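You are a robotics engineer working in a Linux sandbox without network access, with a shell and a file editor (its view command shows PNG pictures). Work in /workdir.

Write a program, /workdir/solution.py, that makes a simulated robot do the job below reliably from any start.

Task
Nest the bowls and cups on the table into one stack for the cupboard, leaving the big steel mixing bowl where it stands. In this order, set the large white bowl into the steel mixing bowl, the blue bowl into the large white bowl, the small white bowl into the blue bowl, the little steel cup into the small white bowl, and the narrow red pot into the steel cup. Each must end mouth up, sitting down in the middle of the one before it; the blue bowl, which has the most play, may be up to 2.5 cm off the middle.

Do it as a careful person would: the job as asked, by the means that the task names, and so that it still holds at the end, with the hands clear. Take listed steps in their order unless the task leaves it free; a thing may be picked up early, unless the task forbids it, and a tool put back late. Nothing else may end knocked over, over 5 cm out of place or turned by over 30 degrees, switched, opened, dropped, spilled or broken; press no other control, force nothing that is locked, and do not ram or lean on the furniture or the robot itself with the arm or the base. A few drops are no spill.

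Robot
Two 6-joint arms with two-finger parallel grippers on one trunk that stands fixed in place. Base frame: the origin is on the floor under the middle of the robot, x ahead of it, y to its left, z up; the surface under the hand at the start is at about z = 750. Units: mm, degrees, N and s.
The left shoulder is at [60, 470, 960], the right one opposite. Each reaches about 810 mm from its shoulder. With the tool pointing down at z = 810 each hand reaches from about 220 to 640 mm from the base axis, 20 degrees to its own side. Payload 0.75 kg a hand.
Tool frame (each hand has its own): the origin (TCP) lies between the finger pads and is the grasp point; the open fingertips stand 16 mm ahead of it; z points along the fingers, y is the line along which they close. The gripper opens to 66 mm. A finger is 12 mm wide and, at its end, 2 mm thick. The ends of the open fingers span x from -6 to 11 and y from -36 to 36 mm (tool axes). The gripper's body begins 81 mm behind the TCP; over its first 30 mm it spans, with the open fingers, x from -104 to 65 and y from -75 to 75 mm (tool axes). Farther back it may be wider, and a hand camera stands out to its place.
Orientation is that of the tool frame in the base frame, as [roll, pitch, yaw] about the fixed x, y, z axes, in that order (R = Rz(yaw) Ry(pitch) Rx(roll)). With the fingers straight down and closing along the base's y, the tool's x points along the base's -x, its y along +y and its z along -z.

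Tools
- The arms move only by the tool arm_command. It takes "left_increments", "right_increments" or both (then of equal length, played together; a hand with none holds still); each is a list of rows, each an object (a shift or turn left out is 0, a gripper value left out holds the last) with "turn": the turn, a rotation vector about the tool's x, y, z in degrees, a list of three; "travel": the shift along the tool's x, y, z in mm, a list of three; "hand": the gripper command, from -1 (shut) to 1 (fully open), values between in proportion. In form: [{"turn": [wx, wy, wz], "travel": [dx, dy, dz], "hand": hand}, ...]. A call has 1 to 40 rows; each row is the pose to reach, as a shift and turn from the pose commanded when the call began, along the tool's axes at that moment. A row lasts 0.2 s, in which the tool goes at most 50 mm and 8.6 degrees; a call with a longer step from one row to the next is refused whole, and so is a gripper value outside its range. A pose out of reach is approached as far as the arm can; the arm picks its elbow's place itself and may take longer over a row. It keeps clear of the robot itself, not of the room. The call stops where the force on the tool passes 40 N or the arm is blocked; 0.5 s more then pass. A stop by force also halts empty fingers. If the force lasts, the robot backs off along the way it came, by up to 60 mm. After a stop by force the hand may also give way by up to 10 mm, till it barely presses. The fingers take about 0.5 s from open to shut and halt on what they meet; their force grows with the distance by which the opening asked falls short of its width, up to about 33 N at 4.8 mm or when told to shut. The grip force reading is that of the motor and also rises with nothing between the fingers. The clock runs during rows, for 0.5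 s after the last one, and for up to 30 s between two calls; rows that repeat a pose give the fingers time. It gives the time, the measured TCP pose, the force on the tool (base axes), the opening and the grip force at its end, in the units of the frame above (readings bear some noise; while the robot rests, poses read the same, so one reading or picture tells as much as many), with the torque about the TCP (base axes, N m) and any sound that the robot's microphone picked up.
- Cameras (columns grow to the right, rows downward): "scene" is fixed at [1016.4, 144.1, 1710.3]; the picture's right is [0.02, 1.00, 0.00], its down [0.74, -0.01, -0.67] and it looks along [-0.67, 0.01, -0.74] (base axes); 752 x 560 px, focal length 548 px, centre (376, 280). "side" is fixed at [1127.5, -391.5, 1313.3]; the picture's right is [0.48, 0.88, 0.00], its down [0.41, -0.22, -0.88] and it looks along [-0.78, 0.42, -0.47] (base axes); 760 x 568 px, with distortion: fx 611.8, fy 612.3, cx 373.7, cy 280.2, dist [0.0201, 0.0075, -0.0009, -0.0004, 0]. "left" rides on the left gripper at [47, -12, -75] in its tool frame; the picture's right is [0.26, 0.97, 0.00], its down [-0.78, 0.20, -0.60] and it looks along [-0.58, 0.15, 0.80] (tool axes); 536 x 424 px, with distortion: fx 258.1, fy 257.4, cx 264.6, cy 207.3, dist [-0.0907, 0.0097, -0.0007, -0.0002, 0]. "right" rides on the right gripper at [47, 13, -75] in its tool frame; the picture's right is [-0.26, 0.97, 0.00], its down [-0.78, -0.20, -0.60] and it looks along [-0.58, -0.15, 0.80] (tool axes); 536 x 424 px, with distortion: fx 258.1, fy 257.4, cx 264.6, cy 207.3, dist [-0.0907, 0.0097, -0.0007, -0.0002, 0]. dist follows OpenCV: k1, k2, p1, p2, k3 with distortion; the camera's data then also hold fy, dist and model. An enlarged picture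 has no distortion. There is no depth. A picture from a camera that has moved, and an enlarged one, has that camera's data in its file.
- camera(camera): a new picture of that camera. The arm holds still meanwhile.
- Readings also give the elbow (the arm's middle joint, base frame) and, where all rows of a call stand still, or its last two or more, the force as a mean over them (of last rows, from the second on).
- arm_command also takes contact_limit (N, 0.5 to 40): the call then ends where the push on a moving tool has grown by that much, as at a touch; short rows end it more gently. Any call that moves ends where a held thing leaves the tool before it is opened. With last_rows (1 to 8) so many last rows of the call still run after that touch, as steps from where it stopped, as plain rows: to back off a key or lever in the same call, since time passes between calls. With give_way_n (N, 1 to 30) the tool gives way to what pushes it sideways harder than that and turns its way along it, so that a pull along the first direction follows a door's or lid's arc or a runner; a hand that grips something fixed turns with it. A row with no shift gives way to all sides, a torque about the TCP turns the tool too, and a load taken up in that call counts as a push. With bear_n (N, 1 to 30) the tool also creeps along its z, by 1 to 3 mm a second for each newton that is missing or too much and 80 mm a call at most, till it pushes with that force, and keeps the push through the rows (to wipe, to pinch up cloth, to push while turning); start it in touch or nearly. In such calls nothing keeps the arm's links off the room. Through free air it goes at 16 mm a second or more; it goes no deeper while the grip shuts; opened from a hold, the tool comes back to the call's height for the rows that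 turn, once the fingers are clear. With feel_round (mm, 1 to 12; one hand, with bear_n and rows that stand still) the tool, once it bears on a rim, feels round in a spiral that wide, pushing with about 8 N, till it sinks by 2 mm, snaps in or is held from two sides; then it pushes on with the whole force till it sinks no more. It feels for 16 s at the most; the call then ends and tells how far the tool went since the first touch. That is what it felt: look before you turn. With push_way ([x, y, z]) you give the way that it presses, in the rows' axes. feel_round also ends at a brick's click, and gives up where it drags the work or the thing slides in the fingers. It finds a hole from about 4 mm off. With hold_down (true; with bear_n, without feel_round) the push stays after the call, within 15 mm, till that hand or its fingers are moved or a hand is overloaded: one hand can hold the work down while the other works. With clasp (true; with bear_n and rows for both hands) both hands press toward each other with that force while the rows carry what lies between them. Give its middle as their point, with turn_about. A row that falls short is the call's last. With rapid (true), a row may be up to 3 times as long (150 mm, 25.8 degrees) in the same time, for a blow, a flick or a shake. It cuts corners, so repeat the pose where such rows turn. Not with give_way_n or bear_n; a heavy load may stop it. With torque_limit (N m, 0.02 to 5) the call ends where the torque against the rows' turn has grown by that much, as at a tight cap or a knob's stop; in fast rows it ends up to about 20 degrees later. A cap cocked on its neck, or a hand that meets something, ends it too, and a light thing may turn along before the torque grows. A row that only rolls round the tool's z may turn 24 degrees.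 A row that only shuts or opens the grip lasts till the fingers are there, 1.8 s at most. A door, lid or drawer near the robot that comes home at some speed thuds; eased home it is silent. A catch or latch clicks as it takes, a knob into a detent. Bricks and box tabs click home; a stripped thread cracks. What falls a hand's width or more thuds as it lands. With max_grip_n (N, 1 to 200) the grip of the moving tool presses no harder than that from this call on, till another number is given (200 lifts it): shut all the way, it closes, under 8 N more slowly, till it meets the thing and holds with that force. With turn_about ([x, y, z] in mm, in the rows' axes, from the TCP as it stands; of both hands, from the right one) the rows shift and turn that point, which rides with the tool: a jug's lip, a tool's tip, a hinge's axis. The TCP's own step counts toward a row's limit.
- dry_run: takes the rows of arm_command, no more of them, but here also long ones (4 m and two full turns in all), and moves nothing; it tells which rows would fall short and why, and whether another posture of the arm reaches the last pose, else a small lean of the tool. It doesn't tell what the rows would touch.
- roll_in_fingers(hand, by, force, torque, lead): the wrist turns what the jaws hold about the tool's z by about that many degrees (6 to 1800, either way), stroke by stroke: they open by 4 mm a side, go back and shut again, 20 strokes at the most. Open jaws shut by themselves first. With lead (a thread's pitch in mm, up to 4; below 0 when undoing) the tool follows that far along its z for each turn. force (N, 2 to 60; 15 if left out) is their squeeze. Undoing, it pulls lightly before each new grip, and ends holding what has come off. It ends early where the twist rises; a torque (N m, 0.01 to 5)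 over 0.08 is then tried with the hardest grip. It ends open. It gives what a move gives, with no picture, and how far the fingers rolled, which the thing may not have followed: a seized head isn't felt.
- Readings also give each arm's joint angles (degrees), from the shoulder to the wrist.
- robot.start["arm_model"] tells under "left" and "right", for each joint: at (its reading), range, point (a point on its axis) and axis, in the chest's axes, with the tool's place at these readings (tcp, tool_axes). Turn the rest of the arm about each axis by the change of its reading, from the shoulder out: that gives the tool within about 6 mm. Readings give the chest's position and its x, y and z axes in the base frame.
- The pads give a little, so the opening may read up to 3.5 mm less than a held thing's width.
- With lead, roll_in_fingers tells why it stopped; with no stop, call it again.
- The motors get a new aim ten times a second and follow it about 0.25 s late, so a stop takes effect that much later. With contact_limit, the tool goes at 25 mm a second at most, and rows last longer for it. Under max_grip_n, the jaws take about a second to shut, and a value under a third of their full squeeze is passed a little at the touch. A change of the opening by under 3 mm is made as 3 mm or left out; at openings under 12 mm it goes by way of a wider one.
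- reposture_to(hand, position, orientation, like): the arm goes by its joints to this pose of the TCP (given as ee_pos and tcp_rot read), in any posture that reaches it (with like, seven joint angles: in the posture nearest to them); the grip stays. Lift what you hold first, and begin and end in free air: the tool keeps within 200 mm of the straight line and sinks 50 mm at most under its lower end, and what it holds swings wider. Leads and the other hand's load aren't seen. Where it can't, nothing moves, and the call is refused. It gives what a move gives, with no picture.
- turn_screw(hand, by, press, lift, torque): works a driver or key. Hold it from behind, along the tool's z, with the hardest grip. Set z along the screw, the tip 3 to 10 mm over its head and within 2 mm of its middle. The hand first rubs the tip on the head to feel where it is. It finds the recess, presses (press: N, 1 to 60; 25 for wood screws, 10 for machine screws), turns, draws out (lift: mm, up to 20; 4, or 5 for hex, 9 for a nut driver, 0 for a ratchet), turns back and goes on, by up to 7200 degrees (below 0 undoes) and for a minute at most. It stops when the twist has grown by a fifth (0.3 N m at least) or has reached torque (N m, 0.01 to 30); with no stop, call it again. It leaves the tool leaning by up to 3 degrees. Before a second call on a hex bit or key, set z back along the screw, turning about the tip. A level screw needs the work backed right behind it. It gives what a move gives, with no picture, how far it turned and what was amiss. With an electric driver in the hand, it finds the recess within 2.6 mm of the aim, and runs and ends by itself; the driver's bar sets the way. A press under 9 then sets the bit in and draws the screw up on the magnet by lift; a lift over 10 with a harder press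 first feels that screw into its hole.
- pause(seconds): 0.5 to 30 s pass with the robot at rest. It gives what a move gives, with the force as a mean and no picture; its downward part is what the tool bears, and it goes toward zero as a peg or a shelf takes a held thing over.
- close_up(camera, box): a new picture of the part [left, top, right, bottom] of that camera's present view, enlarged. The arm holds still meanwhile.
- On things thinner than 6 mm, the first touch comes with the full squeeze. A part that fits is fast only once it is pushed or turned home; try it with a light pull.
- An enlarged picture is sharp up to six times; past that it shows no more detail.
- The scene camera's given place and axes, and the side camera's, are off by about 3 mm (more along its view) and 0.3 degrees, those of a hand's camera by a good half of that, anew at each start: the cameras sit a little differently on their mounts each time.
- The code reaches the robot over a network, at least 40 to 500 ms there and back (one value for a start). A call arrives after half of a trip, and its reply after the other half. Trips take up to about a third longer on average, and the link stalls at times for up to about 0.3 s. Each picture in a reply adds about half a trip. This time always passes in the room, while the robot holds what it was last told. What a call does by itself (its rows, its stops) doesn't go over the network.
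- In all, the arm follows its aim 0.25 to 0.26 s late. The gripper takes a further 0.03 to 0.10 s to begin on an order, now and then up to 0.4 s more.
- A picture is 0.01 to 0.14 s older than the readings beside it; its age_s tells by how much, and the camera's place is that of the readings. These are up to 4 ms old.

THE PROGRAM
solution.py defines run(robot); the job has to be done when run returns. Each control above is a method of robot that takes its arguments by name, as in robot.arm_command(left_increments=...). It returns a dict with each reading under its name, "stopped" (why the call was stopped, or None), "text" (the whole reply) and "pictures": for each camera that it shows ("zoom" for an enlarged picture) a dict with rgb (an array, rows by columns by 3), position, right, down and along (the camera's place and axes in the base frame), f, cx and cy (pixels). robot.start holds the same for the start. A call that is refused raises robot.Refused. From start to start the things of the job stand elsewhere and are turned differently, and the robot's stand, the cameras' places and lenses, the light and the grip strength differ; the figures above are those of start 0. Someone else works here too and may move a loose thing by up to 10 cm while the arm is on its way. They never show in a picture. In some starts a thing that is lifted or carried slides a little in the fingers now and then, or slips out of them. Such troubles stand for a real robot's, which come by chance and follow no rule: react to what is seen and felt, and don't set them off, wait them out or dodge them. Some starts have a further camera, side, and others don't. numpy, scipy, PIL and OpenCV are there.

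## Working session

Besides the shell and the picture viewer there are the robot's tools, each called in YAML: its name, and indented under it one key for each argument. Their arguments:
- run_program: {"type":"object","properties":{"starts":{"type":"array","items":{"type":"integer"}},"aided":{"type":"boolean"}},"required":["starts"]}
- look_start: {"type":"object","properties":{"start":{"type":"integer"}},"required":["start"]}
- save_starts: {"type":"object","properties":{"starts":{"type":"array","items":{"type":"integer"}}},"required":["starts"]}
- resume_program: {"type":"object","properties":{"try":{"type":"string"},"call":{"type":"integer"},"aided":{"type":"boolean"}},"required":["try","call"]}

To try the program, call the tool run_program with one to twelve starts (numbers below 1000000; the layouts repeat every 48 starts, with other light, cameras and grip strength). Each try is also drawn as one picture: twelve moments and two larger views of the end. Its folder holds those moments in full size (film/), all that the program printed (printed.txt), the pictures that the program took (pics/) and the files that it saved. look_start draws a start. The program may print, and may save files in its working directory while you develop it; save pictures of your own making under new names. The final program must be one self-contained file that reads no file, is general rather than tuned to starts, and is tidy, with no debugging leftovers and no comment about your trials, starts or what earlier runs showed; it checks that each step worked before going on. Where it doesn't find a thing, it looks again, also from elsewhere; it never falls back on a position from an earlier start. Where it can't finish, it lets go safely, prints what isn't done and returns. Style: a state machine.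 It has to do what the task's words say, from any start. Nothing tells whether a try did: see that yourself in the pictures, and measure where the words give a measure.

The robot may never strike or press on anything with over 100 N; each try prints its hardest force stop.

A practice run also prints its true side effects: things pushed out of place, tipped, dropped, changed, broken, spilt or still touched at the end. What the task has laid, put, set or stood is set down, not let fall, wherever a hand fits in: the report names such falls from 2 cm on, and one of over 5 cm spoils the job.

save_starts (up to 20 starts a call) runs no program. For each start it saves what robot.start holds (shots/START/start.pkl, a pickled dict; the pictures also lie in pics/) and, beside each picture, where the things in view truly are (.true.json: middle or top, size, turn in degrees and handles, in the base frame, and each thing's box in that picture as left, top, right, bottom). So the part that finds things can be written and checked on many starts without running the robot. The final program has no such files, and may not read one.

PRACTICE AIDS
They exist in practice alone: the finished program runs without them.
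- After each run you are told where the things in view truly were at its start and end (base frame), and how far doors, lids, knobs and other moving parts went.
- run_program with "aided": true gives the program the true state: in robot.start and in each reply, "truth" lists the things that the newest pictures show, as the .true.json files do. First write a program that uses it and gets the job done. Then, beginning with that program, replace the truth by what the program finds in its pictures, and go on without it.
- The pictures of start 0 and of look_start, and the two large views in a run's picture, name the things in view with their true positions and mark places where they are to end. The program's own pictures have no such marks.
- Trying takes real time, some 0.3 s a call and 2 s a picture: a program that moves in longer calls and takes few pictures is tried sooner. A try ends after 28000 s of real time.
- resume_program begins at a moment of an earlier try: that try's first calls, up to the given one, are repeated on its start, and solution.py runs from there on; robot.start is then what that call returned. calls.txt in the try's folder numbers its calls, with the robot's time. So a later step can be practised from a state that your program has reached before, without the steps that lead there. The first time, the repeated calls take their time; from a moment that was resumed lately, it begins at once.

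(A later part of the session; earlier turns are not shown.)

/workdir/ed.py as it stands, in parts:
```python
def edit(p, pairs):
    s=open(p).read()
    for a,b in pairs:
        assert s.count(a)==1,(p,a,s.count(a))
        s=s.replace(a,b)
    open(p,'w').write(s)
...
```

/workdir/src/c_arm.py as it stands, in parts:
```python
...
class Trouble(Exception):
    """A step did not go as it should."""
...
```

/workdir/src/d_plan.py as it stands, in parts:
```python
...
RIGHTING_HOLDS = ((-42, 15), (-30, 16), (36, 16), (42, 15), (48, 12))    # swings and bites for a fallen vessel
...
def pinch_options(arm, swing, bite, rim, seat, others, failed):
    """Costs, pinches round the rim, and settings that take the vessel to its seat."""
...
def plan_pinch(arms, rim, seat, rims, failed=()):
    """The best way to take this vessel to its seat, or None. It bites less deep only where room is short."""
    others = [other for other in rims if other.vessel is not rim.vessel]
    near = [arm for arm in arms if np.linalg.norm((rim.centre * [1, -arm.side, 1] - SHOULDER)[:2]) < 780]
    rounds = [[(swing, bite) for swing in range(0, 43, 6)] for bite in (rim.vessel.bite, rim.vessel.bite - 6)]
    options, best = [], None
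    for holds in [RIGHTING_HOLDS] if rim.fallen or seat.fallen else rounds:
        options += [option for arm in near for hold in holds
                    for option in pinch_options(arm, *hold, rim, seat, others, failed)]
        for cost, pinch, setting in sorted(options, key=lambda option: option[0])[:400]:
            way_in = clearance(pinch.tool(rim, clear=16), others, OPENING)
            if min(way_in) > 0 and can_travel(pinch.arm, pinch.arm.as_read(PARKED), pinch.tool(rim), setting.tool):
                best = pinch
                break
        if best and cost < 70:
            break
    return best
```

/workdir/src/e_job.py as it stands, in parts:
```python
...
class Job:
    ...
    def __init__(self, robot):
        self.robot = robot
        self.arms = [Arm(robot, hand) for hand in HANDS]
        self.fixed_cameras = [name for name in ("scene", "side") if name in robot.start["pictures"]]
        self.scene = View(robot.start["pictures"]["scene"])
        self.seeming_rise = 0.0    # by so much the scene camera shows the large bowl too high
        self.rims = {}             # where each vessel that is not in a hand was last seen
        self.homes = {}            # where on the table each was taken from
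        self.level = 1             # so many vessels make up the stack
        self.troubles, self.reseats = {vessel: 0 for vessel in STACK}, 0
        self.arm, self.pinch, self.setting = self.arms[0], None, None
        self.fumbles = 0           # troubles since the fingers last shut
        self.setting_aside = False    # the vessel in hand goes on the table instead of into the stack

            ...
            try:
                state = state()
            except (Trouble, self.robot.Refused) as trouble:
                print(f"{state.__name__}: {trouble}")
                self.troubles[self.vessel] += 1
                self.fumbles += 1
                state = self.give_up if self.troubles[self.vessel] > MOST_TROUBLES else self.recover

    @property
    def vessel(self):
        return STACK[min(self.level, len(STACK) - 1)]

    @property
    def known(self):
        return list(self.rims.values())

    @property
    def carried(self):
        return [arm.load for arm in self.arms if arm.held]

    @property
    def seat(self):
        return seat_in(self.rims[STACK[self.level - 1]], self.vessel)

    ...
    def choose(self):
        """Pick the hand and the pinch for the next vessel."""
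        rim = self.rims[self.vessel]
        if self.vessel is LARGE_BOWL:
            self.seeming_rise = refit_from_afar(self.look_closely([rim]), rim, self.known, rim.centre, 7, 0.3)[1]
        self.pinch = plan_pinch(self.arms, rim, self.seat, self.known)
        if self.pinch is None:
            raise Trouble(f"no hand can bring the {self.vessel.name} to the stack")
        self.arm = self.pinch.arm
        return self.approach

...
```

```bash
cd /workdir && cp -r src src_v5_righting && cat ed.py && cat t_plan.py && diff src_v4/d_plan.py src/d_plan.py | head -150
```

```text
def edit(p, pairs):
    s=open(p).read()
    for a,b in pairs:
        assert s.count(a)==1,(p,a,s.count(a))
        s=s.replace(a,b)
    open(p,'w').write(s)
def tail(p, marker, text):
    s=open(p).read(); open(p,'w').write(s[:s.index(marker)]+text)
from dev import *
import time
class R: pass
off=np.array([float(x) for x in os.environ.get('OFF','0,0').split(',')]+[0])
for i in map(int,sys.argv[1:]):
    s,T=load(i); r=R(); r.start=s; arms=[Arm(r,h) for h in HANDS]; rims=true_rims(T); rims[0]=replace(rims[0],centre=rims[0].centre+off); t=time.time(); out=f'{i} {rims[0].centre[:2]}\n'
    for k in range(1,6):
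        seat=seat_in(rims[k-1],STACK[k]); p=plan_pinch(arms,rims[k],seat,rims); oth=rims[:k]+rims[k+1:]
        if not p: out+=f'   {k} NONE\n'
        else:
            tool=p.tool(rims[k]); 
            w=p.wall(rims[k]); droop=rims[k].moved(twist(np.r_[0,0,0,(3 if k<4 else -2)*np.cross(p.outward,UP)],tool[:3,3]))
            S=next((x for x in setting_options(p.arm,tool,droop.moved(np.linalg.inv(tool)),seat,oth) if can_travel(p.arm,tool,x.tool)),None)
            out+=f'   {k} {p.arm.hand[0]} sw{p.swing} b{p.bite} {p.arm.joints_for(tool).astype(int)} cl{np.round(clearance(tool,oth,30))} -> '+(f'{p.arm.joints_for(S.tool).astype(int)} cl{np.round(clearance(S.tool,oth,13))} rock{S.rock:.1f} sh{S.short} c{S.cost:.0f}\n' if S else 'NO SETTING\n')
        rims[k]=seat
    import re; print(re.sub(' +',' ',out),round(time.time()-t,1),end=' | ')
7c7
< SHELF_EDGE_X, SHELF_TOP_Z = 175.0, 838.0    # the robot's own shelf, which bears the arms
---
> SHELF_EDGE_X, SHELF_TOP_Z = 187.0, 848.0    # the robot's own shelf, which bears the arms, with a margin
9a10
> RIGHTING_HOLDS = ((-42, 15), (-30, 16), (36, 16), (42, 15), (48, 12))    # swings and bites for a fallen vessel
25c26
<              for beside, above in ((x - SHELF_EDGE_X, z - SHELF_TOP_Z), (from_base - 115, z - SHELF_TOP_Z - 12),
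---
>              for beside, above in ((x - SHELF_EDGE_X, z - SHELF_TOP_Z), (from_base - 115, z - SHELF_TOP_Z - 5),
51c52,53
<         tips = np.array([0.6 * self.bite * np.tan(np.radians(self.swing)), 0, self.bite if clear is None else -clear])
---
>         lead = 0.6 * self.bite * np.tan(np.radians(self.swing)) + 0.5 * (self.swing - np.clip(self.swing, -30, 30))
>         tips = np.array([lead, 0, self.bite if clear is None else -clear])
53a56,58
>     def resembles(self, other):
>         return self.arm is other.arm and angle_between(self.outward, other.outward) + abs(self.swing - other.swing) < 35
> 
101a107
>     joints: np.ndarray
106,107c112,113
< def plan_setting(arm, tool, held, seat, rims, most_spin=176):
<     """The best setting, or None."""
---
> def setting_options(arm, tool, held, seat, rims, most_spin=176):
>     """The settings for a vessel that is held like this, best first."""
123c129
<                     options.append(Setting(cost, there, rock, vessel.short + short))
---
>                     options.append(Setting(cost, there, joints, rock, vessel.short + short))
126c132,144
<     return min(options, key=lambda setting: setting.cost, default=None)
---
>     return sorted(options, key=lambda setting: setting.cost)
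> 
> 
> def can_travel(arm, *tools):
>     """Whether the joints let the hand go from over each of these poses to over the next."""
>     joints = [arm.joints_for(arm.raised(tool, max(CARRY_Z + 70 - tool[2, 3], 0) * UP)) for tool in tools]
>     return all(joint_room(leg(start, end, 60)) > -2 for start, end in zip(joints, joints[1:]))
> 
> 
> def plan_setting(arm, seat, rims, most_spin=176):
>     """The best setting for what the arm holds, or None."""
>     options = setting_options(arm, arm.tool, arm.held, seat, rims, most_spin)
>     return next((setting for setting in options if can_travel(arm, arm.tool, setting.tool)), None)
129,130c147,148
< def pinch_options(arm, swing, bite, rim, seat, others):
<     """Costs and pinches, round the rim, that take the vessel to its seat."""
---
> def pinch_options(arm, swing, bite, rim, seat, others, failed):
>     """Costs, pinches round the rim, and settings that take the vessel to its seat."""
134,139c152,153
<     setting = plan_setting(arm, sample, drooping.moved(np.linalg.inv(sample)), seat, others)
<     if setting is None:
<         return
<     final = arm.joints_for(setting.tool)
<     cost = setting.cost + 0.5 * abs(swing - (24 if vessel.narrow else 0)) + 5 * vessel.weight * (vessel.bite - bite)
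<     for outward in rim.spokes(36):
---
>     settings = setting_options(arm, sample, drooping.moved(np.linalg.inv(sample)), seat, others)[:30]
>     for outward in rim.spokes(36) if settings else []:
142,143c156
<         joints = arm.joints_for(tool)
<         spare = MOST_BURDEN - arm.burden(tool, rim)
---
>         joints, spare = arm.joints_for(tool), MOST_BURDEN - arm.burden(tool, rim)
145,148c158,162
<             total = (cost + strain(arm, [tool, pinch.tool(rim, clear=30)], clearance(tool, others, OPENING))
<                      + abs(final[5] - joints[5]) / 30 + 30 * max(0.9 - spare, 0))
<             if np.isfinite(total) and joint_room(leg(joints, final, 60)) >= 0:
<                 yield total, pinch
---
>             cost = (strain(arm, [tool, pinch.tool(rim, clear=30)], clearance(tool, others, OPENING))
>                     + 0.5 * abs(swing - (24 if vessel.narrow else 0)) + 5 * vessel.weight * (vessel.bite - bite)
>                     + 30 * max(0.9 - spare, 0) + 25 * sum(pinch.resembles(other) for other in failed))
>             for setting in settings if np.isfinite(cost) else []:
>                 yield cost + setting.cost + abs(setting.joints[5] - joints[5]) / 30, pinch, setting
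151c165
< def plan_pinch(arms, rim, seat, rims):
---
> def plan_pinch(arms, rim, seat, rims, failed=()):
155,160c169,179
<     options = [(np.inf, None)]
<     for bite in (rim.vessel.bite, rim.vessel.bite - 6):
<         options += [option for arm in near for swing in range(0, 43, 6)
<                     for option in pinch_options(arm, swing, bite, rim, seat, others)]
<         cost, pinch = min(options, key=lambda option: option[0])
<         if cost < 70:
---
>     rounds = [[(swing, bite) for swing in range(0, 43, 6)] for bite in (rim.vessel.bite, rim.vessel.bite - 6)]
>     options, best = [], None
>     for holds in [RIGHTING_HOLDS] if rim.fallen or seat.fallen else rounds:
>         options += [option for arm in near for hold in holds
>                     for option in pinch_options(arm, *hold, rim, seat, others, failed)]
>         for cost, pinch, setting in sorted(options, key=lambda option: option[0])[:400]:
>             way_in = clearance(pinch.tool(rim, clear=16), others, OPENING)
>             if min(way_in) > 0 and can_travel(pinch.arm, pinch.arm.as_read(PARKED), pinch.tool(rim), setting.tool):
>                 best = pinch
>                 break
>         if best and cost < 70:
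162c181
<     return pinch
---
>     return best
```

```bash
cd /workdir && python3 - <<'EOF'
from ed import *
edit('src/a_head.py',[('''    @property
    def fallen(self):
        return self.tilt > 45

''','')])
edit('src/d_plan.py',[
('RIGHTING_HOLDS = ((-42, 15), (-30, 16), (36, 16), (42, 15), (48, 12))    # swings and bites for a fallen vessel\n',''),
('''        lead = 0.6 * self.bite * np.tan(np.radians(self.swing)) + 0.5 * (self.swing - np.clip(self.swing, -30, 30))
        tips = np.array([lead, 0, self.bite if clear is None else -clear])
''','''        tips = np.array([0.6 * self.bite * np.tan(np.radians(self.swing)), 0, self.bite if clear is None else -clear])
'''),
('''    rounds = [[(swing, bite) for swing in range(0, 43, 6)] for bite in (rim.vessel.bite, rim.vessel.bite - 6)]
    options, best = [], None
    for holds in [RIGHTING_HOLDS] if rim.fallen or seat.fallen else rounds:
        options += [option for arm in near for hold in holds
                    for option in pinch_options(arm, *hold, rim, seat, others, failed)]
''','''    options, best = [], None
    for bite in (rim.vessel.bite, rim.vessel.bite - 6):
        options += [option for arm in near for swing in range(0, 43, 6)
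                    for option in pinch_options(arm, swing, bite, rim, seat, others, failed)]
'''),
('''    """The best way to take this vessel to its seat, or None. It bites less deep only where room is short."""
''','''    """The best way to take this vessel to its seat, or None.

    It shuns pinches like those that have failed, and bites less deep only where room is short.
    """
'''),
])
edit('src/e_job.py',[
('''        self.fumbles = 0           # troubles''','''        self.tried = []            # the places at which a pinch has been tried, each with that pinch
        self.fumbles = 0           # troubles'''),
('''        self.pinch = plan_pinch(self.arms, rim, self.seat, self.known)
        if self.pinch is None:
            raise Trouble(f"no hand can bring the {self.vessel.name} to the stack")
        self.arm = self.pinch.arm
''','''        tried = [pinch for place, pinch in self.tried if np.linalg.norm(place - rim.centre) < 15]
        pinch = plan_pinch(self.arms, rim, self.seat, self.known, failed=tried[1:])
        if pinch is None:
            raise Trouble(f"no hand can bring the {self.vessel.name} to the stack")
        self.arm, self.pinch = pinch.arm, pinch
        self.tried.append((rim.centre, pinch))
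'''),
('"""Pick the hand and the pinch for the next vessel."""','"""Pick the hand and the pinch for the next vessel; another pinch, where one has failed twice."""'),
])
EOF
./build.sh && python3 t_plan.py 0 26 40 41 2>&1 | cut -c1-200
```

```text
1484 solution.py
0 [480. -50.]
 1 l sw0 b35 [ 29 18 108 0 40 -90] cl[ 90. 121.] -> [ 50 47 53 0 71 -93] cl[57. 9.] rock7.2 sh0 c8
 2 r sw0 b25 [ 21 18 117 0 30 -88] cl[55. 78.] -> [ 45 41 68 0 66 -88] cl[42. 11.] rock12.0 sh0 c12
 3 r sw0 b22 [ 70 48 61 2 57 -100] cl[30. 96.] -> [ 44 38 72 0 61 -93] cl[44. 8.] rock7.5 sh0 c9
 4 r sw12 b24 [ 62 15 122 -17 37 -93] cl[32. 82.] -> [ 49 46 55 -12 77 -86] cl[52. 13.] rock0.0 sh0 c2
 5 r sw24 b15 [ 32 12 125 0 66 2] cl[ 58. 168.] -> [ 52 45 55 -24 77 -92] cl[55. 17.] rock0.0 sh6 c3
 12.0 | 26 [580. 0.]
 1 l sw18 b35 [ 18 28 93 -14 38 -109] cl[ 77. 119.] -> [ 43 53 43 -14 69 -108] cl[50. 7.] rock7.2 sh0 c21
 2 r sw30 b25 [ 24 33 98 -41 26 -88] cl[ 49. 125.] -> [ 42 62 32 -15 59 -151] cl[9. 9.] rock18.0 sh0 c102
 3 l sw24 b16 [ 52 37 85 -14 80 0] cl[31. 96.] -> [ 41 59 35 -11 63 -133] cl[25. 5.] rock7.5 sh0 c57
 4 l sw30 b24 [ 54 37 88 -21 27 -138] cl[30. 29.] -> [ 41 61 31 -10 58 -156] cl[13. 10.] rock0.0 sh0 c76
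 5 r sw36 b15 [43 35 89 0 90 3] cl[ 76. 167.] -> [ 42 54 41 -11 49 -160] cl[28. 14.] rock0.0 sh6 c15
 11.5 | 40 [530. 50.]
 1 l sw0 b35 [ 16 19 107 1 41 -94] cl[90. 70.] -> [ 41 38 69 0 64 -92] cl[57. 9.] rock7.2 sh0 c8
 2 r sw30 b25 [ 33 30 103 -47 28 -74] cl[ 49. 125.] -> [ 47 62 32 -14 58 -154] cl[9. 9.] rock18.0 sh0 c103
 3 l sw0 b22 [ 34 4 140 2 23 -98] cl[ 41. 147.] -> [ 42 46 57 0 68 -87] cl[44. 8.] rock7.5 sh0 c9
 4 l sw24 b24 [ 64 47 66 -9 88 -13] cl[34. 65.] -> [ 48 51 48 -24 73 -98] cl[26. 11.] rock0.0 sh0 c6
 5 l sw30 b15 [ 69 52 54 -12 44 -153] cl[ 30. 104.] -> [ 48 46 54 -29 67 -108] cl[42. 15.] rock0.0 sh6 c5
 8.6 | 41 [430. 0.]
 1 l sw0 b35 [ 25 8 124 1 34 -95] cl[90. 81.] -> [ 51 31 81 0 59 -92] cl[57. 9.] rock7.2 sh0 c8
 2 r sw0 b25 [ 29 15 123 0 28 -91] cl[55. 92.] -> [ 51 41 66 0 67 -92] cl[42. 11.] rock12.0 sh0 c12
 3 l sw0 b22 [ 37 1 145 20 27 -160] cl[ 31. 169.] -> [ 52 39 70 0 62 -87] cl[44. 8.] rock7.5 sh0 c9
 4 r sw12 b24 [66 40 75 11 69 71] cl[14. 36.] -> [ 55 46 55 -12 75 -91] cl[52. 13.] rock0.0 sh0 c1
 5 r sw24 b15 [ 24 1 142 34 45 58] cl[ 22. 183.] -> [ 59 50 46 -24 85 -85] cl[55. 17.] rock0.0 sh6 c5
 11.7 | 
```

run_program:
  starts: [27,29,30,31,32,33,34,35,36,37]
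  aided: true

```text
start 27: the program ran to its end; ended at 307 s after 164 calls; force stops 0; side effects: none; picture: runs/029_start27/film.png
truly, at the start (base frame, mm): serving bowl middle [520.0, 210.0, 808.0], turned -90.0 degrees; mixing bowl top [480.0, -50.0, 754.0], turned -90.0 degrees; fruit bowl middle [500.0, -300.0, 786.0], turned -90.0 degrees; serving bowl top [520.0, 210.0, 761.0], turned -90.0 degrees; cereal bowl middle [300.0, 160.0, 785.0], turned -90.0 degrees; fruit bowl top [500.0, -300.0, 761.0], turned -90.0 degrees; dosing cup middle [262.0, -18.0, 788.0], turned -39.0 degrees; bowl top [300.0, 160.0, 761.0], turned -90.0 degrees; spoon pot middle [240.0, -244.0, 793.0], turned 115.0 degrees; grinder cup top [262.0, -18.0, 754.0], turned -39.0 degrees; steel mixing bowl middle [480.0, -50.0, 812.0], turned -90.0 degrees
truly, at the end (base frame, mm): serving bowl middle [483.0, -50.0, 812.0], turned -108.0 degrees; mixing bowl top [480.0, -50.0, 754.0], turned -90.0 degrees; fruit bowl middle [484.0, -53.0, 801.0], turned -82.0 degrees; serving bowl top [483.0, -50.0, 765.0], turned -108.0 degrees; cereal bowl middle [488.0, -51.0, 810.0], turned -116.0 degrees; fruit bowl top [484.0, -53.0, 776.0], turned -82.0 degrees; dosing cup middle [488.0, -52.0, 832.0], turned -86.0 degrees; bowl top [488.0, -51.0, 787.0], turned -116.0 degrees; spoon pot middle [489.0, -52.0, 844.0], turned -80.0 degrees; grinder cup top [489.0, -51.0, 798.0], turned -86.0 degrees
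lift: stopped in row 8 (right hand): the held thing left the tool; the commanded pose is now the measured one
Done: all five are nested in the steel mixing bowl

start 29: the program ran to its end; ended at 435 s after 203 calls; force stops 0; side effects: spoon pot tipped; picture: runs/029_start29/film.png
truly, at the start (base frame, mm): serving bowl middle [520.0, 260.0, 808.0], turned -90.0 degrees; mixing bowl top [480.0, 0.0, 754.0], turned -90.0 degrees; fruit bowl middle [500.0, -250.0, 786.0], turned -90.0 degrees; serving bowl top [520.0, 260.0, 761.0], turned -90.0 degrees; cereal bowl middle [267.0, 250.0, 785.0], turned -91.0 degrees; fruit bowl top [500.0, -250.0, 761.0], turned -90.0 degrees; dosing cup middle [250.0, -4.0, 788.0], turned -77.0 degrees; bowl top [267.0, 250.0, 761.0], turned -91.0 degrees; spoon pot middle [244.0, -180.0, 793.0], turned -12.0 degrees; grinder cup top [250.0, -4.0, 754.0], turned -77.0 degrees; steel mixing bowl middle [480.0, 0.0, 812.0], turned -90.0 degrees
truly, at the end (base frame, mm): serving bowl middle [480.0, 1.0, 812.0], turned -108.0 degrees; fruit bowl middle [479.0, -3.0, 801.0], turned -80.0 degrees; cereal bowl middle [479.0, -3.0, 811.0], turned 150.0 degrees; fruit bowl top [479.0, -3.0, 776.0], turned -80.0 degrees; dosing cup middle [479.0, -3.0, 832.0], turned -3.0 degrees; bowl top [479.0, -3.0, 787.0], turned 150.0 degrees; spoon pot middle [210.0, -85.0, 780.0], turned 5.0 degrees; grinder cup top [479.0, -4.0, 799.0], turned -3.0 degrees
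lift: stopped in row 9 (right hand): the held thing left the tool; the commanded pose is now the measured one
survey: the red pot is nowhere to be seen
survey: the red pot is nowhere to be seen
Not done: not in the stack: red pot

start 30: the program ran to its end; ended at 380 s after 173 calls; force stops 0; side effects: none; picture: runs/029_start30/film.png
truly, at the start (base frame, mm): serving bowl middle [520.0, 310.0, 808.0], turned -90.0 degrees; mixing bowl top [480.0, 50.0, 754.0], turned -90.0 degrees; fruit bowl middle [500.0, -200.0, 786.0], turned -90.0 degrees; serving bowl top [520.0, 310.0, 761.0], turned -90.0 degrees; cereal bowl middle [300.0, 260.0, 785.0], turned -90.0 degrees; fruit bowl top [500.0, -200.0, 761.0], turned -90.0 degrees; dosing cup middle [266.0, 54.0, 788.0], turned -18.0 degrees; bowl top [300.0, 260.0, 761.0], turned -90.0 degrees; spoon pot middle [254.0, -122.0, 793.0], turned 79.0 degrees; grinder cup top [266.0, 54.0, 754.0], turned -18.0 degrees; steel mixing bowl middle [480.0, 50.0, 812.0], turned -90.0 degrees
truly, at the end (base frame, mm): serving bowl middle [479.0, 47.0, 812.0], turned -101.0 degrees; fruit bowl middle [483.0, 41.0, 801.0], turned -66.0 degrees; cereal bowl middle [487.0, 40.0, 810.0], turned -64.0 degrees; dosing cup middle [486.0, 41.0, 832.0], turned 25.0 degrees; spoon pot middle [487.0, 40.0, 843.0], turned 167.0 degrees; grinder cup top [490.0, 37.0, 799.0], turned 25.0 degrees
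lift: stopped in row 7 (left hand): the held thing left the tool; the commanded pose is now the measured one
Done: all five are nested in the steel mixing bowl

start 31: the program ran to its end; ended at 326 s after 150 calls; force stops 0; side effects: none; picture: runs/029_start31/film.png
truly, at the start (base frame, mm): serving bowl middle [520.0, 210.0, 808.0], turned -90.0 degrees; mixing bowl top [480.0, -50.0, 754.0], turned -90.0 degrees; fruit bowl middle [500.0, -300.0, 786.0], turned -90.0 degrees; cereal bowl middle [300.0, 160.0, 785.0], turned -90.0 degrees; fruit bowl top [500.0, -300.0, 761.0], turned -90.0 degrees; dosing cup middle [294.0, -43.0, 788.0], turned -171.0 degrees; bowl top [300.0, 160.0, 761.0], turned -90.0 degrees; spoon pot middle [252.0, -210.0, 793.0], turned 36.0 degrees; grinder cup top [294.0, -43.0, 754.0], turned -171.0 degrees; steel mixing bowl middle [480.0, -50.0, 812.0], turned -90.0 degrees
truly, at the end (base frame, mm): serving bowl middle [478.0, -53.0, 812.0], turned -111.0 degrees; mixing bowl top [480.0, -50.0, 754.0], turned -90.0 degrees; fruit bowl middle [475.0, -56.0, 801.0], turned -78.0 degrees; serving bowl top [478.0, -53.0, 765.0], turned -111.0 degrees; cereal bowl middle [473.0, -54.0, 810.0], turned -116.0 degrees; fruit bowl top [475.0, -56.0, 776.0], turned -78.0 degrees; dosing cup middle [473.0, -55.0, 832.0], turned 153.0 degrees; bowl top [473.0, -54.0, 787.0], turned -116.0 degrees; spoon pot middle [475.0, -55.0, 843.0], turned -11.0 degrees; grinder cup top [474.0, -53.0, 798.0], turned 153.0 degrees
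Done: all five are nested in the steel mixing bowl

start 32: the program ran to its end; ended at 351 s after 164 calls; force stops 0; side effects: none; picture: runs/029_start32/film.png
truly, at the start (base frame, mm): serving bowl middle [520.0, 310.0, 808.0], turned -90.0 degrees; mixing bowl top [480.0, 50.0, 754.0], turned -90.0 degrees; fruit bowl middle [500.0, -200.0, 786.0], turned -90.0 degrees; serving bowl top [520.0, 310.0, 761.0], turned -90.0 degrees; cereal bowl middle [256.0, 159.0, 785.0], turned -77.0 degrees; fruit bowl top [500.0, -200.0, 761.0], turned -90.0 degrees; dosing cup middle [271.0, -70.0, 788.0], turned 17.0 degrees; bowl top [256.0, 159.0, 761.0], turned -77.0 degrees; spoon pot middle [232.0, -188.0, 793.0], turned -151.0 degrees; grinder cup top [271.0, -70.0, 754.0], turned 17.0 degrees; steel mixing bowl middle [480.0, 50.0, 812.0], turned -90.0 degrees
truly, at the end (base frame, mm): serving bowl middle [479.0, 52.0, 812.0], turned -132.0 degrees; fruit bowl middle [490.0, 46.0, 801.0], turned -66.0 degrees; cereal bowl middle [491.0, 45.0, 810.0], turned -29.0 degrees; fruit bowl top [490.0, 46.0, 776.0], turned -66.0 degrees; dosing cup middle [491.0, 45.0, 832.0], turned 52.0 degrees; bowl top [491.0, 45.0, 787.0], turned -29.0 degrees; spoon pot middle [493.0, 45.0, 843.0], turned 28.0 degrees; grinder cup top [493.0, 46.0, 798.0], turned 52.0 degrees
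Done: all five are nested in the steel mixing bowl

start 33: the program ran to its end; ended at 328 s after 162 calls; force stops 0; side effects: none; picture: runs/029_start33/film.png
truly, at the start (base frame, mm): serving bowl middle [520.0, 260.0, 808.0], turned -90.0 degrees; mixing bowl top [480.0, 0.0, 754.0], turned -90.0 degrees; fruit bowl middle [500.0, -250.0, 786.0], turned -90.0 degrees; serving bowl top [520.0, 260.0, 761.0], turned -90.0 degrees; cereal bowl middle [300.0, 210.0, 785.0], turned -90.0 degrees; fruit bowl top [500.0, -250.0, 761.0], turned -90.0 degrees; dosing cup middle [260.0, -106.0, 788.0], turned -60.0 degrees; bowl top [300.0, 210.0, 761.0], turned -90.0 degrees; spoon pot middle [257.0, -211.0, 793.0], turned -7.0 degrees; grinder cup top [260.0, -106.0, 754.0], turned -60.0 degrees; steel mixing bowl middle [480.0, 0.0, 812.0], turned -90.0 degrees
truly, at the end (base frame, mm): serving bowl middle [481.0, 0.0, 812.0], turned -110.0 degrees; mixing bowl top [480.0, 0.0, 754.0], turned -90.0 degrees; fruit bowl middle [485.0, -2.0, 801.0], turned -78.0 degrees; serving bowl top [481.0, 0.0, 765.0], turned -110.0 degrees; cereal bowl middle [489.0, -2.0, 810.0], turned -72.0 degrees; fruit bowl top [485.0, -2.0, 776.0], turned -78.0 degrees; dosing cup middle [488.0, -2.0, 832.0], turned -22.0 degrees; bowl top [489.0, -2.0, 787.0], turned -72.0 degrees; spoon pot middle [489.0, -1.0, 843.0], turned 129.0 degrees; grinder cup top [490.0, 0.0, 798.0], turned -22.0 degrees
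Done: all five are nested in the steel mixing bowl

start 34: the program ran to its end; ended at 299 s after 154 calls; force stops 0; side effects: none; picture: runs/029_start34/film.png
truly, at the start (base frame, mm): serving bowl middle [520.0, 260.0, 808.0], turned -90.0 degrees; mixing bowl top [480.0, 0.0, 754.0], turned -90.0 degrees; fruit bowl middle [500.0, -250.0, 786.0], turned -90.0 degrees; serving bowl top [520.0, 260.0, 761.0], turned -90.0 degrees; cereal bowl middle [300.0, 210.0, 785.0], turned -90.0 degrees; fruit bowl top [500.0, -250.0, 761.0], turned -90.0 degrees; dosing cup middle [278.0, 29.0, 788.0], turned 60.0 degrees; bowl top [300.0, 210.0, 761.0], turned -90.0 degrees; spoon pot middle [270.0, -263.0, 793.0], turned -4.0 degrees; grinder cup top [278.0, 29.0, 754.0], turned 60.0 degrees; steel mixing bowl middle [480.0, 0.0, 812.0], turned -90.0 degrees
truly, at the end (base frame, mm): serving bowl middle [482.0, -4.0, 812.0], turned -105.0 degrees; mixing bowl top [481.0, -1.0, 754.0], turned -90.0 degrees; fruit bowl middle [479.0, -9.0, 801.0], turned -79.0 degrees; serving bowl top [482.0, -4.0, 765.0], turned -105.0 degrees; cereal bowl middle [479.0, -7.0, 810.0], turned -66.0 degrees; fruit bowl top [479.0, -9.0, 776.0], turned -79.0 degrees; dosing cup middle [479.0, -7.0, 832.0], turned 103.0 degrees; bowl top [479.0, -7.0, 787.0], turned -66.0 degrees; spoon pot middle [480.0, -6.0, 843.0], turned 111.0 degrees; grinder cup top [481.0, -5.0, 799.0], turned 103.0 degrees
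Done: all five are nested in the steel mixing bowl

start 35: the program ran to its end; ended at 339 s after 152 calls; force stops 0; side effects: none; picture: runs/029_start35/film.png
truly, at the start (base frame, mm): serving bowl middle [520.0, 310.0, 808.0], turned -90.0 degrees; mixing bowl top [480.0, 50.0, 754.0], turned -90.0 degrees; fruit bowl middle [500.0, -200.0, 786.0], turned -90.0 degrees; serving bowl top [520.0, 310.0, 761.0], turned -90.0 degrees; cereal bowl middle [256.0, 232.0, 785.0], turned 5.0 degrees; fruit bowl top [500.0, -200.0, 761.0], turned -90.0 degrees; dosing cup middle [257.0, 76.0, 788.0], turned -84.0 degrees; bowl top [256.0, 232.0, 761.0], turned 5.0 degrees; spoon pot middle [259.0, -127.0, 793.0], turned 109.0 degrees; grinder cup top [257.0, 76.0, 754.0], turned -84.0 degrees; steel mixing bowl middle [480.0, 50.0, 812.0], turned -90.0 degrees
truly, at the end (base frame, mm): serving bowl middle [479.0, 47.0, 812.0], turned -101.0 degrees; fruit bowl middle [485.0, 47.0, 801.0], turned -75.0 degrees; cereal bowl middle [488.0, 45.0, 810.0], turned -113.0 degrees; dosing cup middle [487.0, 45.0, 832.0], turned -29.0 degrees; spoon pot middle [488.0, 45.0, 844.0], turned -164.0 degrees
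Done: all five are nested in the steel mixing bowl

start 36: the program ran to its end; ended at 337 s after 143 calls; force stops 0; side effects: bowl tipped; picture: runs/029_start36/film.png
truly, at the start (base frame, mm): serving bowl middle [570.0, 260.0, 808.0], turned -90.0 degrees; mixing bowl top [530.0, 0.0, 754.0], turned -90.0 degrees; fruit bowl middle [550.0, -250.0, 786.0], turned -90.0 degrees; serving bowl top [570.0, 260.0, 761.0], turned -90.0 degrees; cereal bowl middle [312.0, 254.0, 785.0], turned 87.0 degrees; fruit bowl top [550.0, -250.0, 761.0], turned -90.0 degrees; dosing cup middle [290.0, 57.0, 788.0], turned -108.0 degrees; bowl top [312.0, 254.0, 761.0], turned 87.0 degrees; spoon pot middle [333.0, -289.0, 793.0], turned 100.0 degrees; grinder cup top [290.0, 57.0, 754.0], turned -108.0 degrees; steel mixing bowl middle [530.0, 0.0, 812.0], turned -90.0 degrees
truly, at the end (base frame, mm): serving bowl middle [529.0, -2.0, 812.0], turned -101.0 degrees; fruit bowl middle [532.0, -8.0, 801.0], turned -75.0 degrees; serving bowl top [529.0, -2.0, 765.0], turned -101.0 degrees; cereal bowl middle [294.0, 208.0, 793.0], turned 140.0 degrees; fruit bowl top [532.0, -8.0, 776.0], turned -75.0 degrees; dosing cup middle [290.0, 57.0, 788.0], turned -108.0 degrees; bowl top [288.0, 190.0, 779.0], turned 140.0 degrees; spoon pot middle [333.0, -289.0, 793.0], turned 100.0 degrees
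lower: the stack or the load has shifted
lift: stopped in row 12 (left hand): the held thing left the tool; the commanded pose is now the measured one
survey: the small white bowl is nowhere to be seen
survey: the small white bowl is nowhere to be seen
Not done: not in the stack: small white bowl, steel cup, red pot

start 37: the program ran to its end; ended at 362 s after 166 calls; force stops 2, the hardest at 40 N; side effects: none; picture: runs/029_start37/film.png
truly, at the start (base frame, mm): serving bowl middle [520.0, 310.0, 808.0], turned -90.0 degrees; mixing bowl top [480.0, 50.0, 754.0], turned -90.0 degrees; fruit bowl middle [500.0, -200.0, 786.0], turned -90.0 degrees; serving bowl top [520.0, 310.0, 761.0], turned -90.0 degrees; cereal bowl middle [300.0, 260.0, 785.0], turned -90.0 degrees; fruit bowl top [500.0, -200.0, 761.0], turned -90.0 degrees; dosing cup middle [251.0, 105.0, 788.0], turned -149.0 degrees; bowl top [300.0, 260.0, 761.0], turned -90.0 degrees; spoon pot middle [233.0, -243.0, 793.0], turned 154.0 degrees; grinder cup top [251.0, 105.0, 754.0], turned -149.0 degrees; steel mixing bowl middle [480.0, 50.0, 812.0], turned -90.0 degrees
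truly, at the end (base frame, mm): serving bowl middle [480.0, 50.0, 812.0], turned -99.0 degrees; fruit bowl middle [489.0, 52.0, 801.0], turned -98.0 degrees; serving bowl top [480.0, 50.0, 765.0], turned -99.0 degrees; cereal bowl middle [492.0, 52.0, 810.0], turned -63.0 degrees; fruit bowl top [489.0, 52.0, 776.0], turned -98.0 degrees; dosing cup middle [492.0, 52.0, 832.0], turned -88.0 degrees; bowl top [492.0, 52.0, 787.0], turned -63.0 degrees; spoon pot middle [492.0, 52.0, 844.0], turned -39.0 degrees; grinder cup top [490.0, 52.0, 799.0], turned -88.0 degrees
release: stopped in row 3 (right hand): the force on the tool passed its limit at 40 N (the readings are from 
lower: stopped in row 5 (right hand): the force on the tool passed its limit at 40 N (the readings are from af
Done: all five are nested in the steel mixing bowl
```

View /workdir/runs/029_start36/film.png

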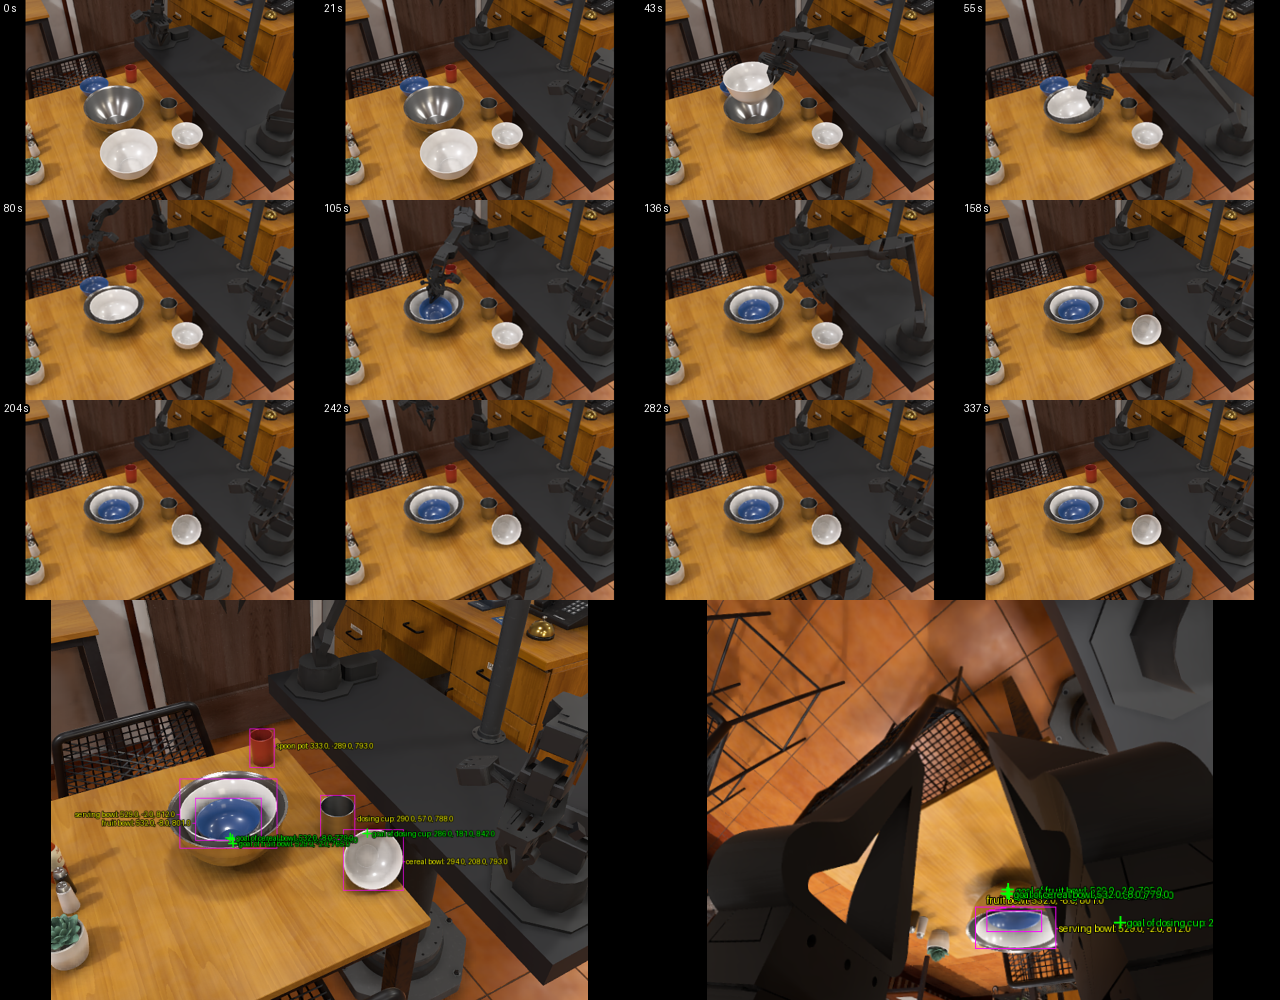

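```bash
cd /workdir && grep -B14 -A6 "held thing left" runs/029_start36/dbg.txt | cut -c1-260 | head -40; echo -----; grep -B10 -A4 "held thing left" runs/029_start29/dbg.txt | cut -c1-260 | head -20; echo ----; grep -h "held thing left" runs/*/printed.txt | cut -c1-50 | sort | uniq -c; ls -d runs/*/ | wc -l
```

```text
 STACK blue bowl 0.9/0.96 mid [530.9 -7.2 800.5] ax [0.1 -0.1] err [-1.1 0.8 -0.5] T.tilt 0 [532.0, -8.0, 801.0]
== choose small white bowl call 70 t=123.6
 pinch left 18 22 [-0.2 -1. 0. ]
== approach small white bowl call 70 t=123.6
 71 go l [302. 186. 947.] [48. 21. 86. 1. 95. 36.] miss [1.6 0.5 1.8 -0.3 -0. -0.1] F 19
 72 look l corr [5.7 -5.4 -0.7 0.4 -0.3 -0.7] 3:0.7/1.00 4:0.4/1.00 0.4s
 73 go l [301. 188. 850.] [48. 27. 96. 1. 79. 37.] miss [0.5 1.5 0.4 0. -0.2 0.2] F 7
 74 look l corr [-0.7 0.7 -0.2 -0.1 -0. 0. ] 3:0.7/1.00 0.2s
 75 go l [303. 194. 813.] [48. 31. 98. 1. 73. 36.] miss [0.8 -0.2 0.3 -0. -0.2 -0.1] F 6
 76 look l corr [-0.3 -0.1 -0.1 0. 0.1 0. ] 3:0.7/1.00 0.3s
== grip small white bowl call 76 t=140.9
 78 look l corr [0. 0. 0. 0. 0. 0.] 3:0.5/1.00 0.2s
 held [8.7 57.6 7. ] [19.9 9.8] gap 4.1 mid [304.8 253.7 785.8] ax [-2.9 -1.7] err [-0.2 -1.3 -0.2] T.tilt 3 [-2. -2.]
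== lift small white bowl call 78 t=142.6
 TEXT 79 arm_command ['stopped in row 12 (left hand): the held thing left the tool; the commanded pose is now the measured one']
 79 go l [305. 194. 958.] [47. 19. 87. 1. 96. 36.] miss [1.5 -0.4 -5.4 -0.2 -0.2 -0.2] F 4
!! lift: stopped in row 12 (left hand): the held thing left the tool; the commanded pose is now the measured one
== recover small white bowl call 79 t=146.3
 82 go l [303. 187. 990.] [48. 19. 81. 1. 103. 36.] miss [-0.1 0.1 -4. 0.5 0.5 -0.1] F 8
 83 go l [292. 554. 1088.] [-19. -25. 110. -1. 90. -89.] miss [2.4 -0.9 0.6 0.6 0.3 0.2] F 13
== inspect small white bowl call 84 t=156.6
 STACK steel mix 1.0/1.00 mid [529.3 -1. 812.4] ax [0. 0.] err [-0.7 -1. 0.4] T.tilt 0 [530.0, 0.0, 812.0]
 STACK large whi 1.0/1.00 mid [528.1 -1.6 812. ] ax [0.1 0. ] err [-0.9 0.4 -0. ] T.tilt 0 [529.0, -2.0, 812.0]
-----
 131 go r [242. -147. 945.] [51. 17. 93. 16. 88. 46.] miss [-0.1 -0.4 0.6 -0. -0. 0.3] F 14
 132 look r corr [3.2 -2.2 -0.8 -0.1 -0.3 0.1] 5:0.8/0.95 0.3s
 133 go r [243. -145. 867.] [51. 23. 100. 17. 75. 42.] miss [0.6 1.6 1.5 0.3 -0.4 0.1] F 6
 134 look r corr [0.4 1.3 0.1 0. -0.2 0. ] 5:0.7/0.95 0.3s
 135 go r [241. -147. 833.] [51. 26. 102. 18. 71. 40.] miss [-1.3 -0. -1.1 0.1 0.2 0.2] F 8
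 136 look r corr [0.4 0.8 0.6 -0.5 0.2 0. ] 5:0.7/0.99 0.3s
== grip red pot call 136 t=242.1
 138 look r corr [0. 0. 0. 0. 0. 0.] 5:0.5/1.00 0.2s
 held [9.5 -27.5 0.4] [21.7 2.6] gap 5.0 mid [231.2 -177.6 795.2] ax [2. 4.5] err [-3.8 2.4 0.2] T.tilt 6
== lift red pot call 138 t=243.7
 TEXT 139 arm_command ['stopped in row 9 (right hand): the held thing left the tool; the commanded pose is now the measured one']
 139 go r [244. -146. 942.] [51. 17. 94. 17. 87. 46.] miss [2.4 0.7 -40.6 0.1 -0.4 0.1] F 4
!! lift: stopped in row 9 (right hand): the held thing left the tool; the commanded pose is now the measured one
== recover red pot call 139 t=246.9
 142 go r [244. -143. 968.] [51. 16. 90. 17. 92. 48.] miss [-0.3 1.5 -4. -0.5 0.3 0.1] F 8
 143 go r [287. -545. 1084.] [-19. -25. 110. -1. 90. -89.] miss [-1.2 1.2 -0.8 -0.6 0.3 -0. ] F 9
== inspect red pot call 144 t=256.9
----
      3 lift: stopped in row 10 (right hand): the held thi
      1 lift: stopped in row 11 (left hand): the held thin
      1 lift: stopped in row 11 (right hand): the held thi
      1 lift: stopped in row 12 (left hand): the held thin
      1 lift: stopped in row 15 (right hand): the held thi
      2 lift: stopped in row 7 (left hand): the held thing
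      1 lift: stopped in row 8 (left hand): the held thing
      1 lift: stopped in row 8 (right hand): the held thin
      3 lift: stopped in row 9 (right hand): the held thin
      1 lift: the right arm stopped: stopped in row 6 (rig
      1 stopped in row 10 (left hand): the held thing left
72
```

```bash
cd /workdir && cat dev.py mont.py && ls runs/029_start29/v1[4-9]*_survey.jpg runs/029_start36/v*_survey.jpg runs/028_start13/v*over* | head -50 | tr '\n' ' '
python3 mont.py 3 500 $(ls runs/029_start29/v*_survey.jpg | head -3) $(ls runs/029_start36/v*_survey.jpg | head -1) $(ls runs/028_start13/v*over* | sed -n '5,7p') $(ls runs/028_start13/v*mouth* runs/028_start13/v*foot* | head -2)
```

```text
import glob
from util import *
from mont import mont
import types,sys
_m=types.ModuleType('sol'); sys.modules['sol']=_m
exec(compile(''.join(open(f).read() for f in sorted(glob.glob('/workdir/src/*.py'))),'sol','exec'),_m.__dict__)
globals().update({k:v for k,v in _m.__dict__.items() if not k.startswith('__')})
np.set_printoptions(precision=2,suppress=True,linewidth=200)
def true_rims(T): return [Rim(v,np.r_[T[n]['centre'][:2],T[n]['foot_top_z'][0]+v.height],UP) for v,n in zip(STACK,NAMES)]
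def draw(view,rims,obst=(),col=(0,255,0),im=None,s=2):
    if im is None:
        im=cv2.resize(view.rgb[:,:,::-1].clip(0,255).astype(np.uint8),None,fx=s,fy=s,interpolation=cv2.INTER_CUBIC)
    for r in rims:
        for e in contours(view,r,list(rims)+list(obst)):
            if e.worth<1: continue
            for u in (e.pixels+0.5)*s-0.5: cv2.circle(im,(int(u[0]*16),int(u[1]*16)),24,col,-1,cv2.LINE_AA,4)
    return im
def pics(run):
    """call number -> (tag, picture, state before, truth)"""
    out={}; n=-1; st=None
    for name,tag,k,o in readlog(run):
        if name=='state': st=k; continue
        n+=1
        for c,p in o['pictures'].items():
            p=dict(p,rgb=cv2.imdecode(p['rgb'],1))
            if n==0: out['start_'+c]=p
            else: out[n]=(tag,p,st if c in HANDS else None,o.get('truth'),c)
        if n==0: out['start']=dict(o,pictures={c:out['start_'+c] for c in o['pictures']})
    return out
class FakeRobot:
    def __init__(s,P): s.start=P['start']; s.P=P
    def camera(s,camera): return {'pictures':{camera:s.pic}}
    def close_up(s,camera,box): return {'pictures':{'zoom':s.zoom}}
def restore(P,n):
    tag,p,st,truth,c=P[n]
    r=FakeRobot(P); r.pic=p
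    job=Job(r); arm=job.arms[HANDS.index(st['hand'])]; job.arm=arm
    job.level=st['level']; job.rims={STACK[i]:Rim(STACK[i],c,a) for i,c,a in st['rims']}
    arm.errors=st['errors'].copy(); arm.covariance=st['cov'].copy(); arm.gap=st['gap']; arm.looked_from=st['looked']
    arm.held=st['held'] and Rim(STACK[st['held'][0]],*st['held'][1:])
    return job,arm
import sys, cv2, numpy as np
def mont(ims,cols,w,out,labels=None):
    h=int(w*0.75); t=[]
    for k,im in enumerate(ims):
        if isinstance(im,str):
            lab=im.split('/')[-1]; im=cv2.imread(im)
        else: lab=labels[k] if labels else str(k)
        s=min(w/im.shape[1],h/im.shape[0])
        r=cv2.resize(im,None,fx=s,fy=s,interpolation=cv2.INTER_AREA if s<1 else cv2.INTER_CUBIC)
        c=np.zeros((h,w,3),np.uint8); c[:min(h,r.shape[0]),:min(w,r.shape[1])]=r[:h,:w]
        cv2.putText(c,lab,(4,16),0,0.5,(0,255,0),1); t.append(c)
    while len(t)%cols: t.append(np.zeros((h,w,3),np.uint8))
    cv2.imwrite(out,np.vstack([np.hstack(t[i:i+cols]) for i in range(0,len(t),cols)]),[cv2.IMWRITE_JPEG_QUALITY,92])
if __name__=='__main__':
    mont(sys.argv[3:],int(sys.argv[1]),int(sys.argv[2]),'/tmp/m.jpg')
runs/028_start13/v054_over.jpg runs/028_start13/v056_over.jpg runs/028_start13/v058_over.jpg runs/028_start13/v060_over.jpg runs/028_start13/v063_over.jpg runs/028_start13/v065_over.jpg runs/028_start13/v067_over.jpg runs/028_start13/v069_over.jpg runs/029_start29/v151_survey.jpg runs/029_start29/v154_survey.jpg runs/029_start29/v157_survey.jpg runs/029_start29/v160_survey.jpg runs/029_start29/v163_survey.jpg runs/029_start29/v166_survey.jpg runs/029_start29/v169_survey.jpg runs/029_start29/v172_survey.jpg runs/029_start29/v181_survey.jpg runs/029_start29/v184_survey.jpg runs/029_start29/v187_survey.jpg runs/029_start29/v190_survey.jpg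 runs/029_start29/v193_survey.jpg runs/029_start29/v196_survey.jpg runs/029_start29/v199_survey.jpg runs/029_start36/v091_survey.jpg runs/029_start36/v094_survey.jpg runs/029_start36/v097_survey.jpg runs/029_start36/v100_survey.jpg runs/029_start36/v103_survey.jpg runs/029_start36/v106_survey.jpg runs/029_start36/v109_survey.jpg runs/029_start36/v112_survey.jpg runs/029_start36/v121_survey.jpg runs/029_start36/v124_survey.jpg runs/029_start36/v127_survey.jpg runs/029_start36/v130_survey.jpg runs/029_start36/v133_survey.jpg runs/029_start36/v136_survey.jpg runs/029_start36/v139_survey.jpg runs/029_start36/v142_survey.jpg ls: cannot access 'runs/028_start13/v*foot*': No such file or directory
```

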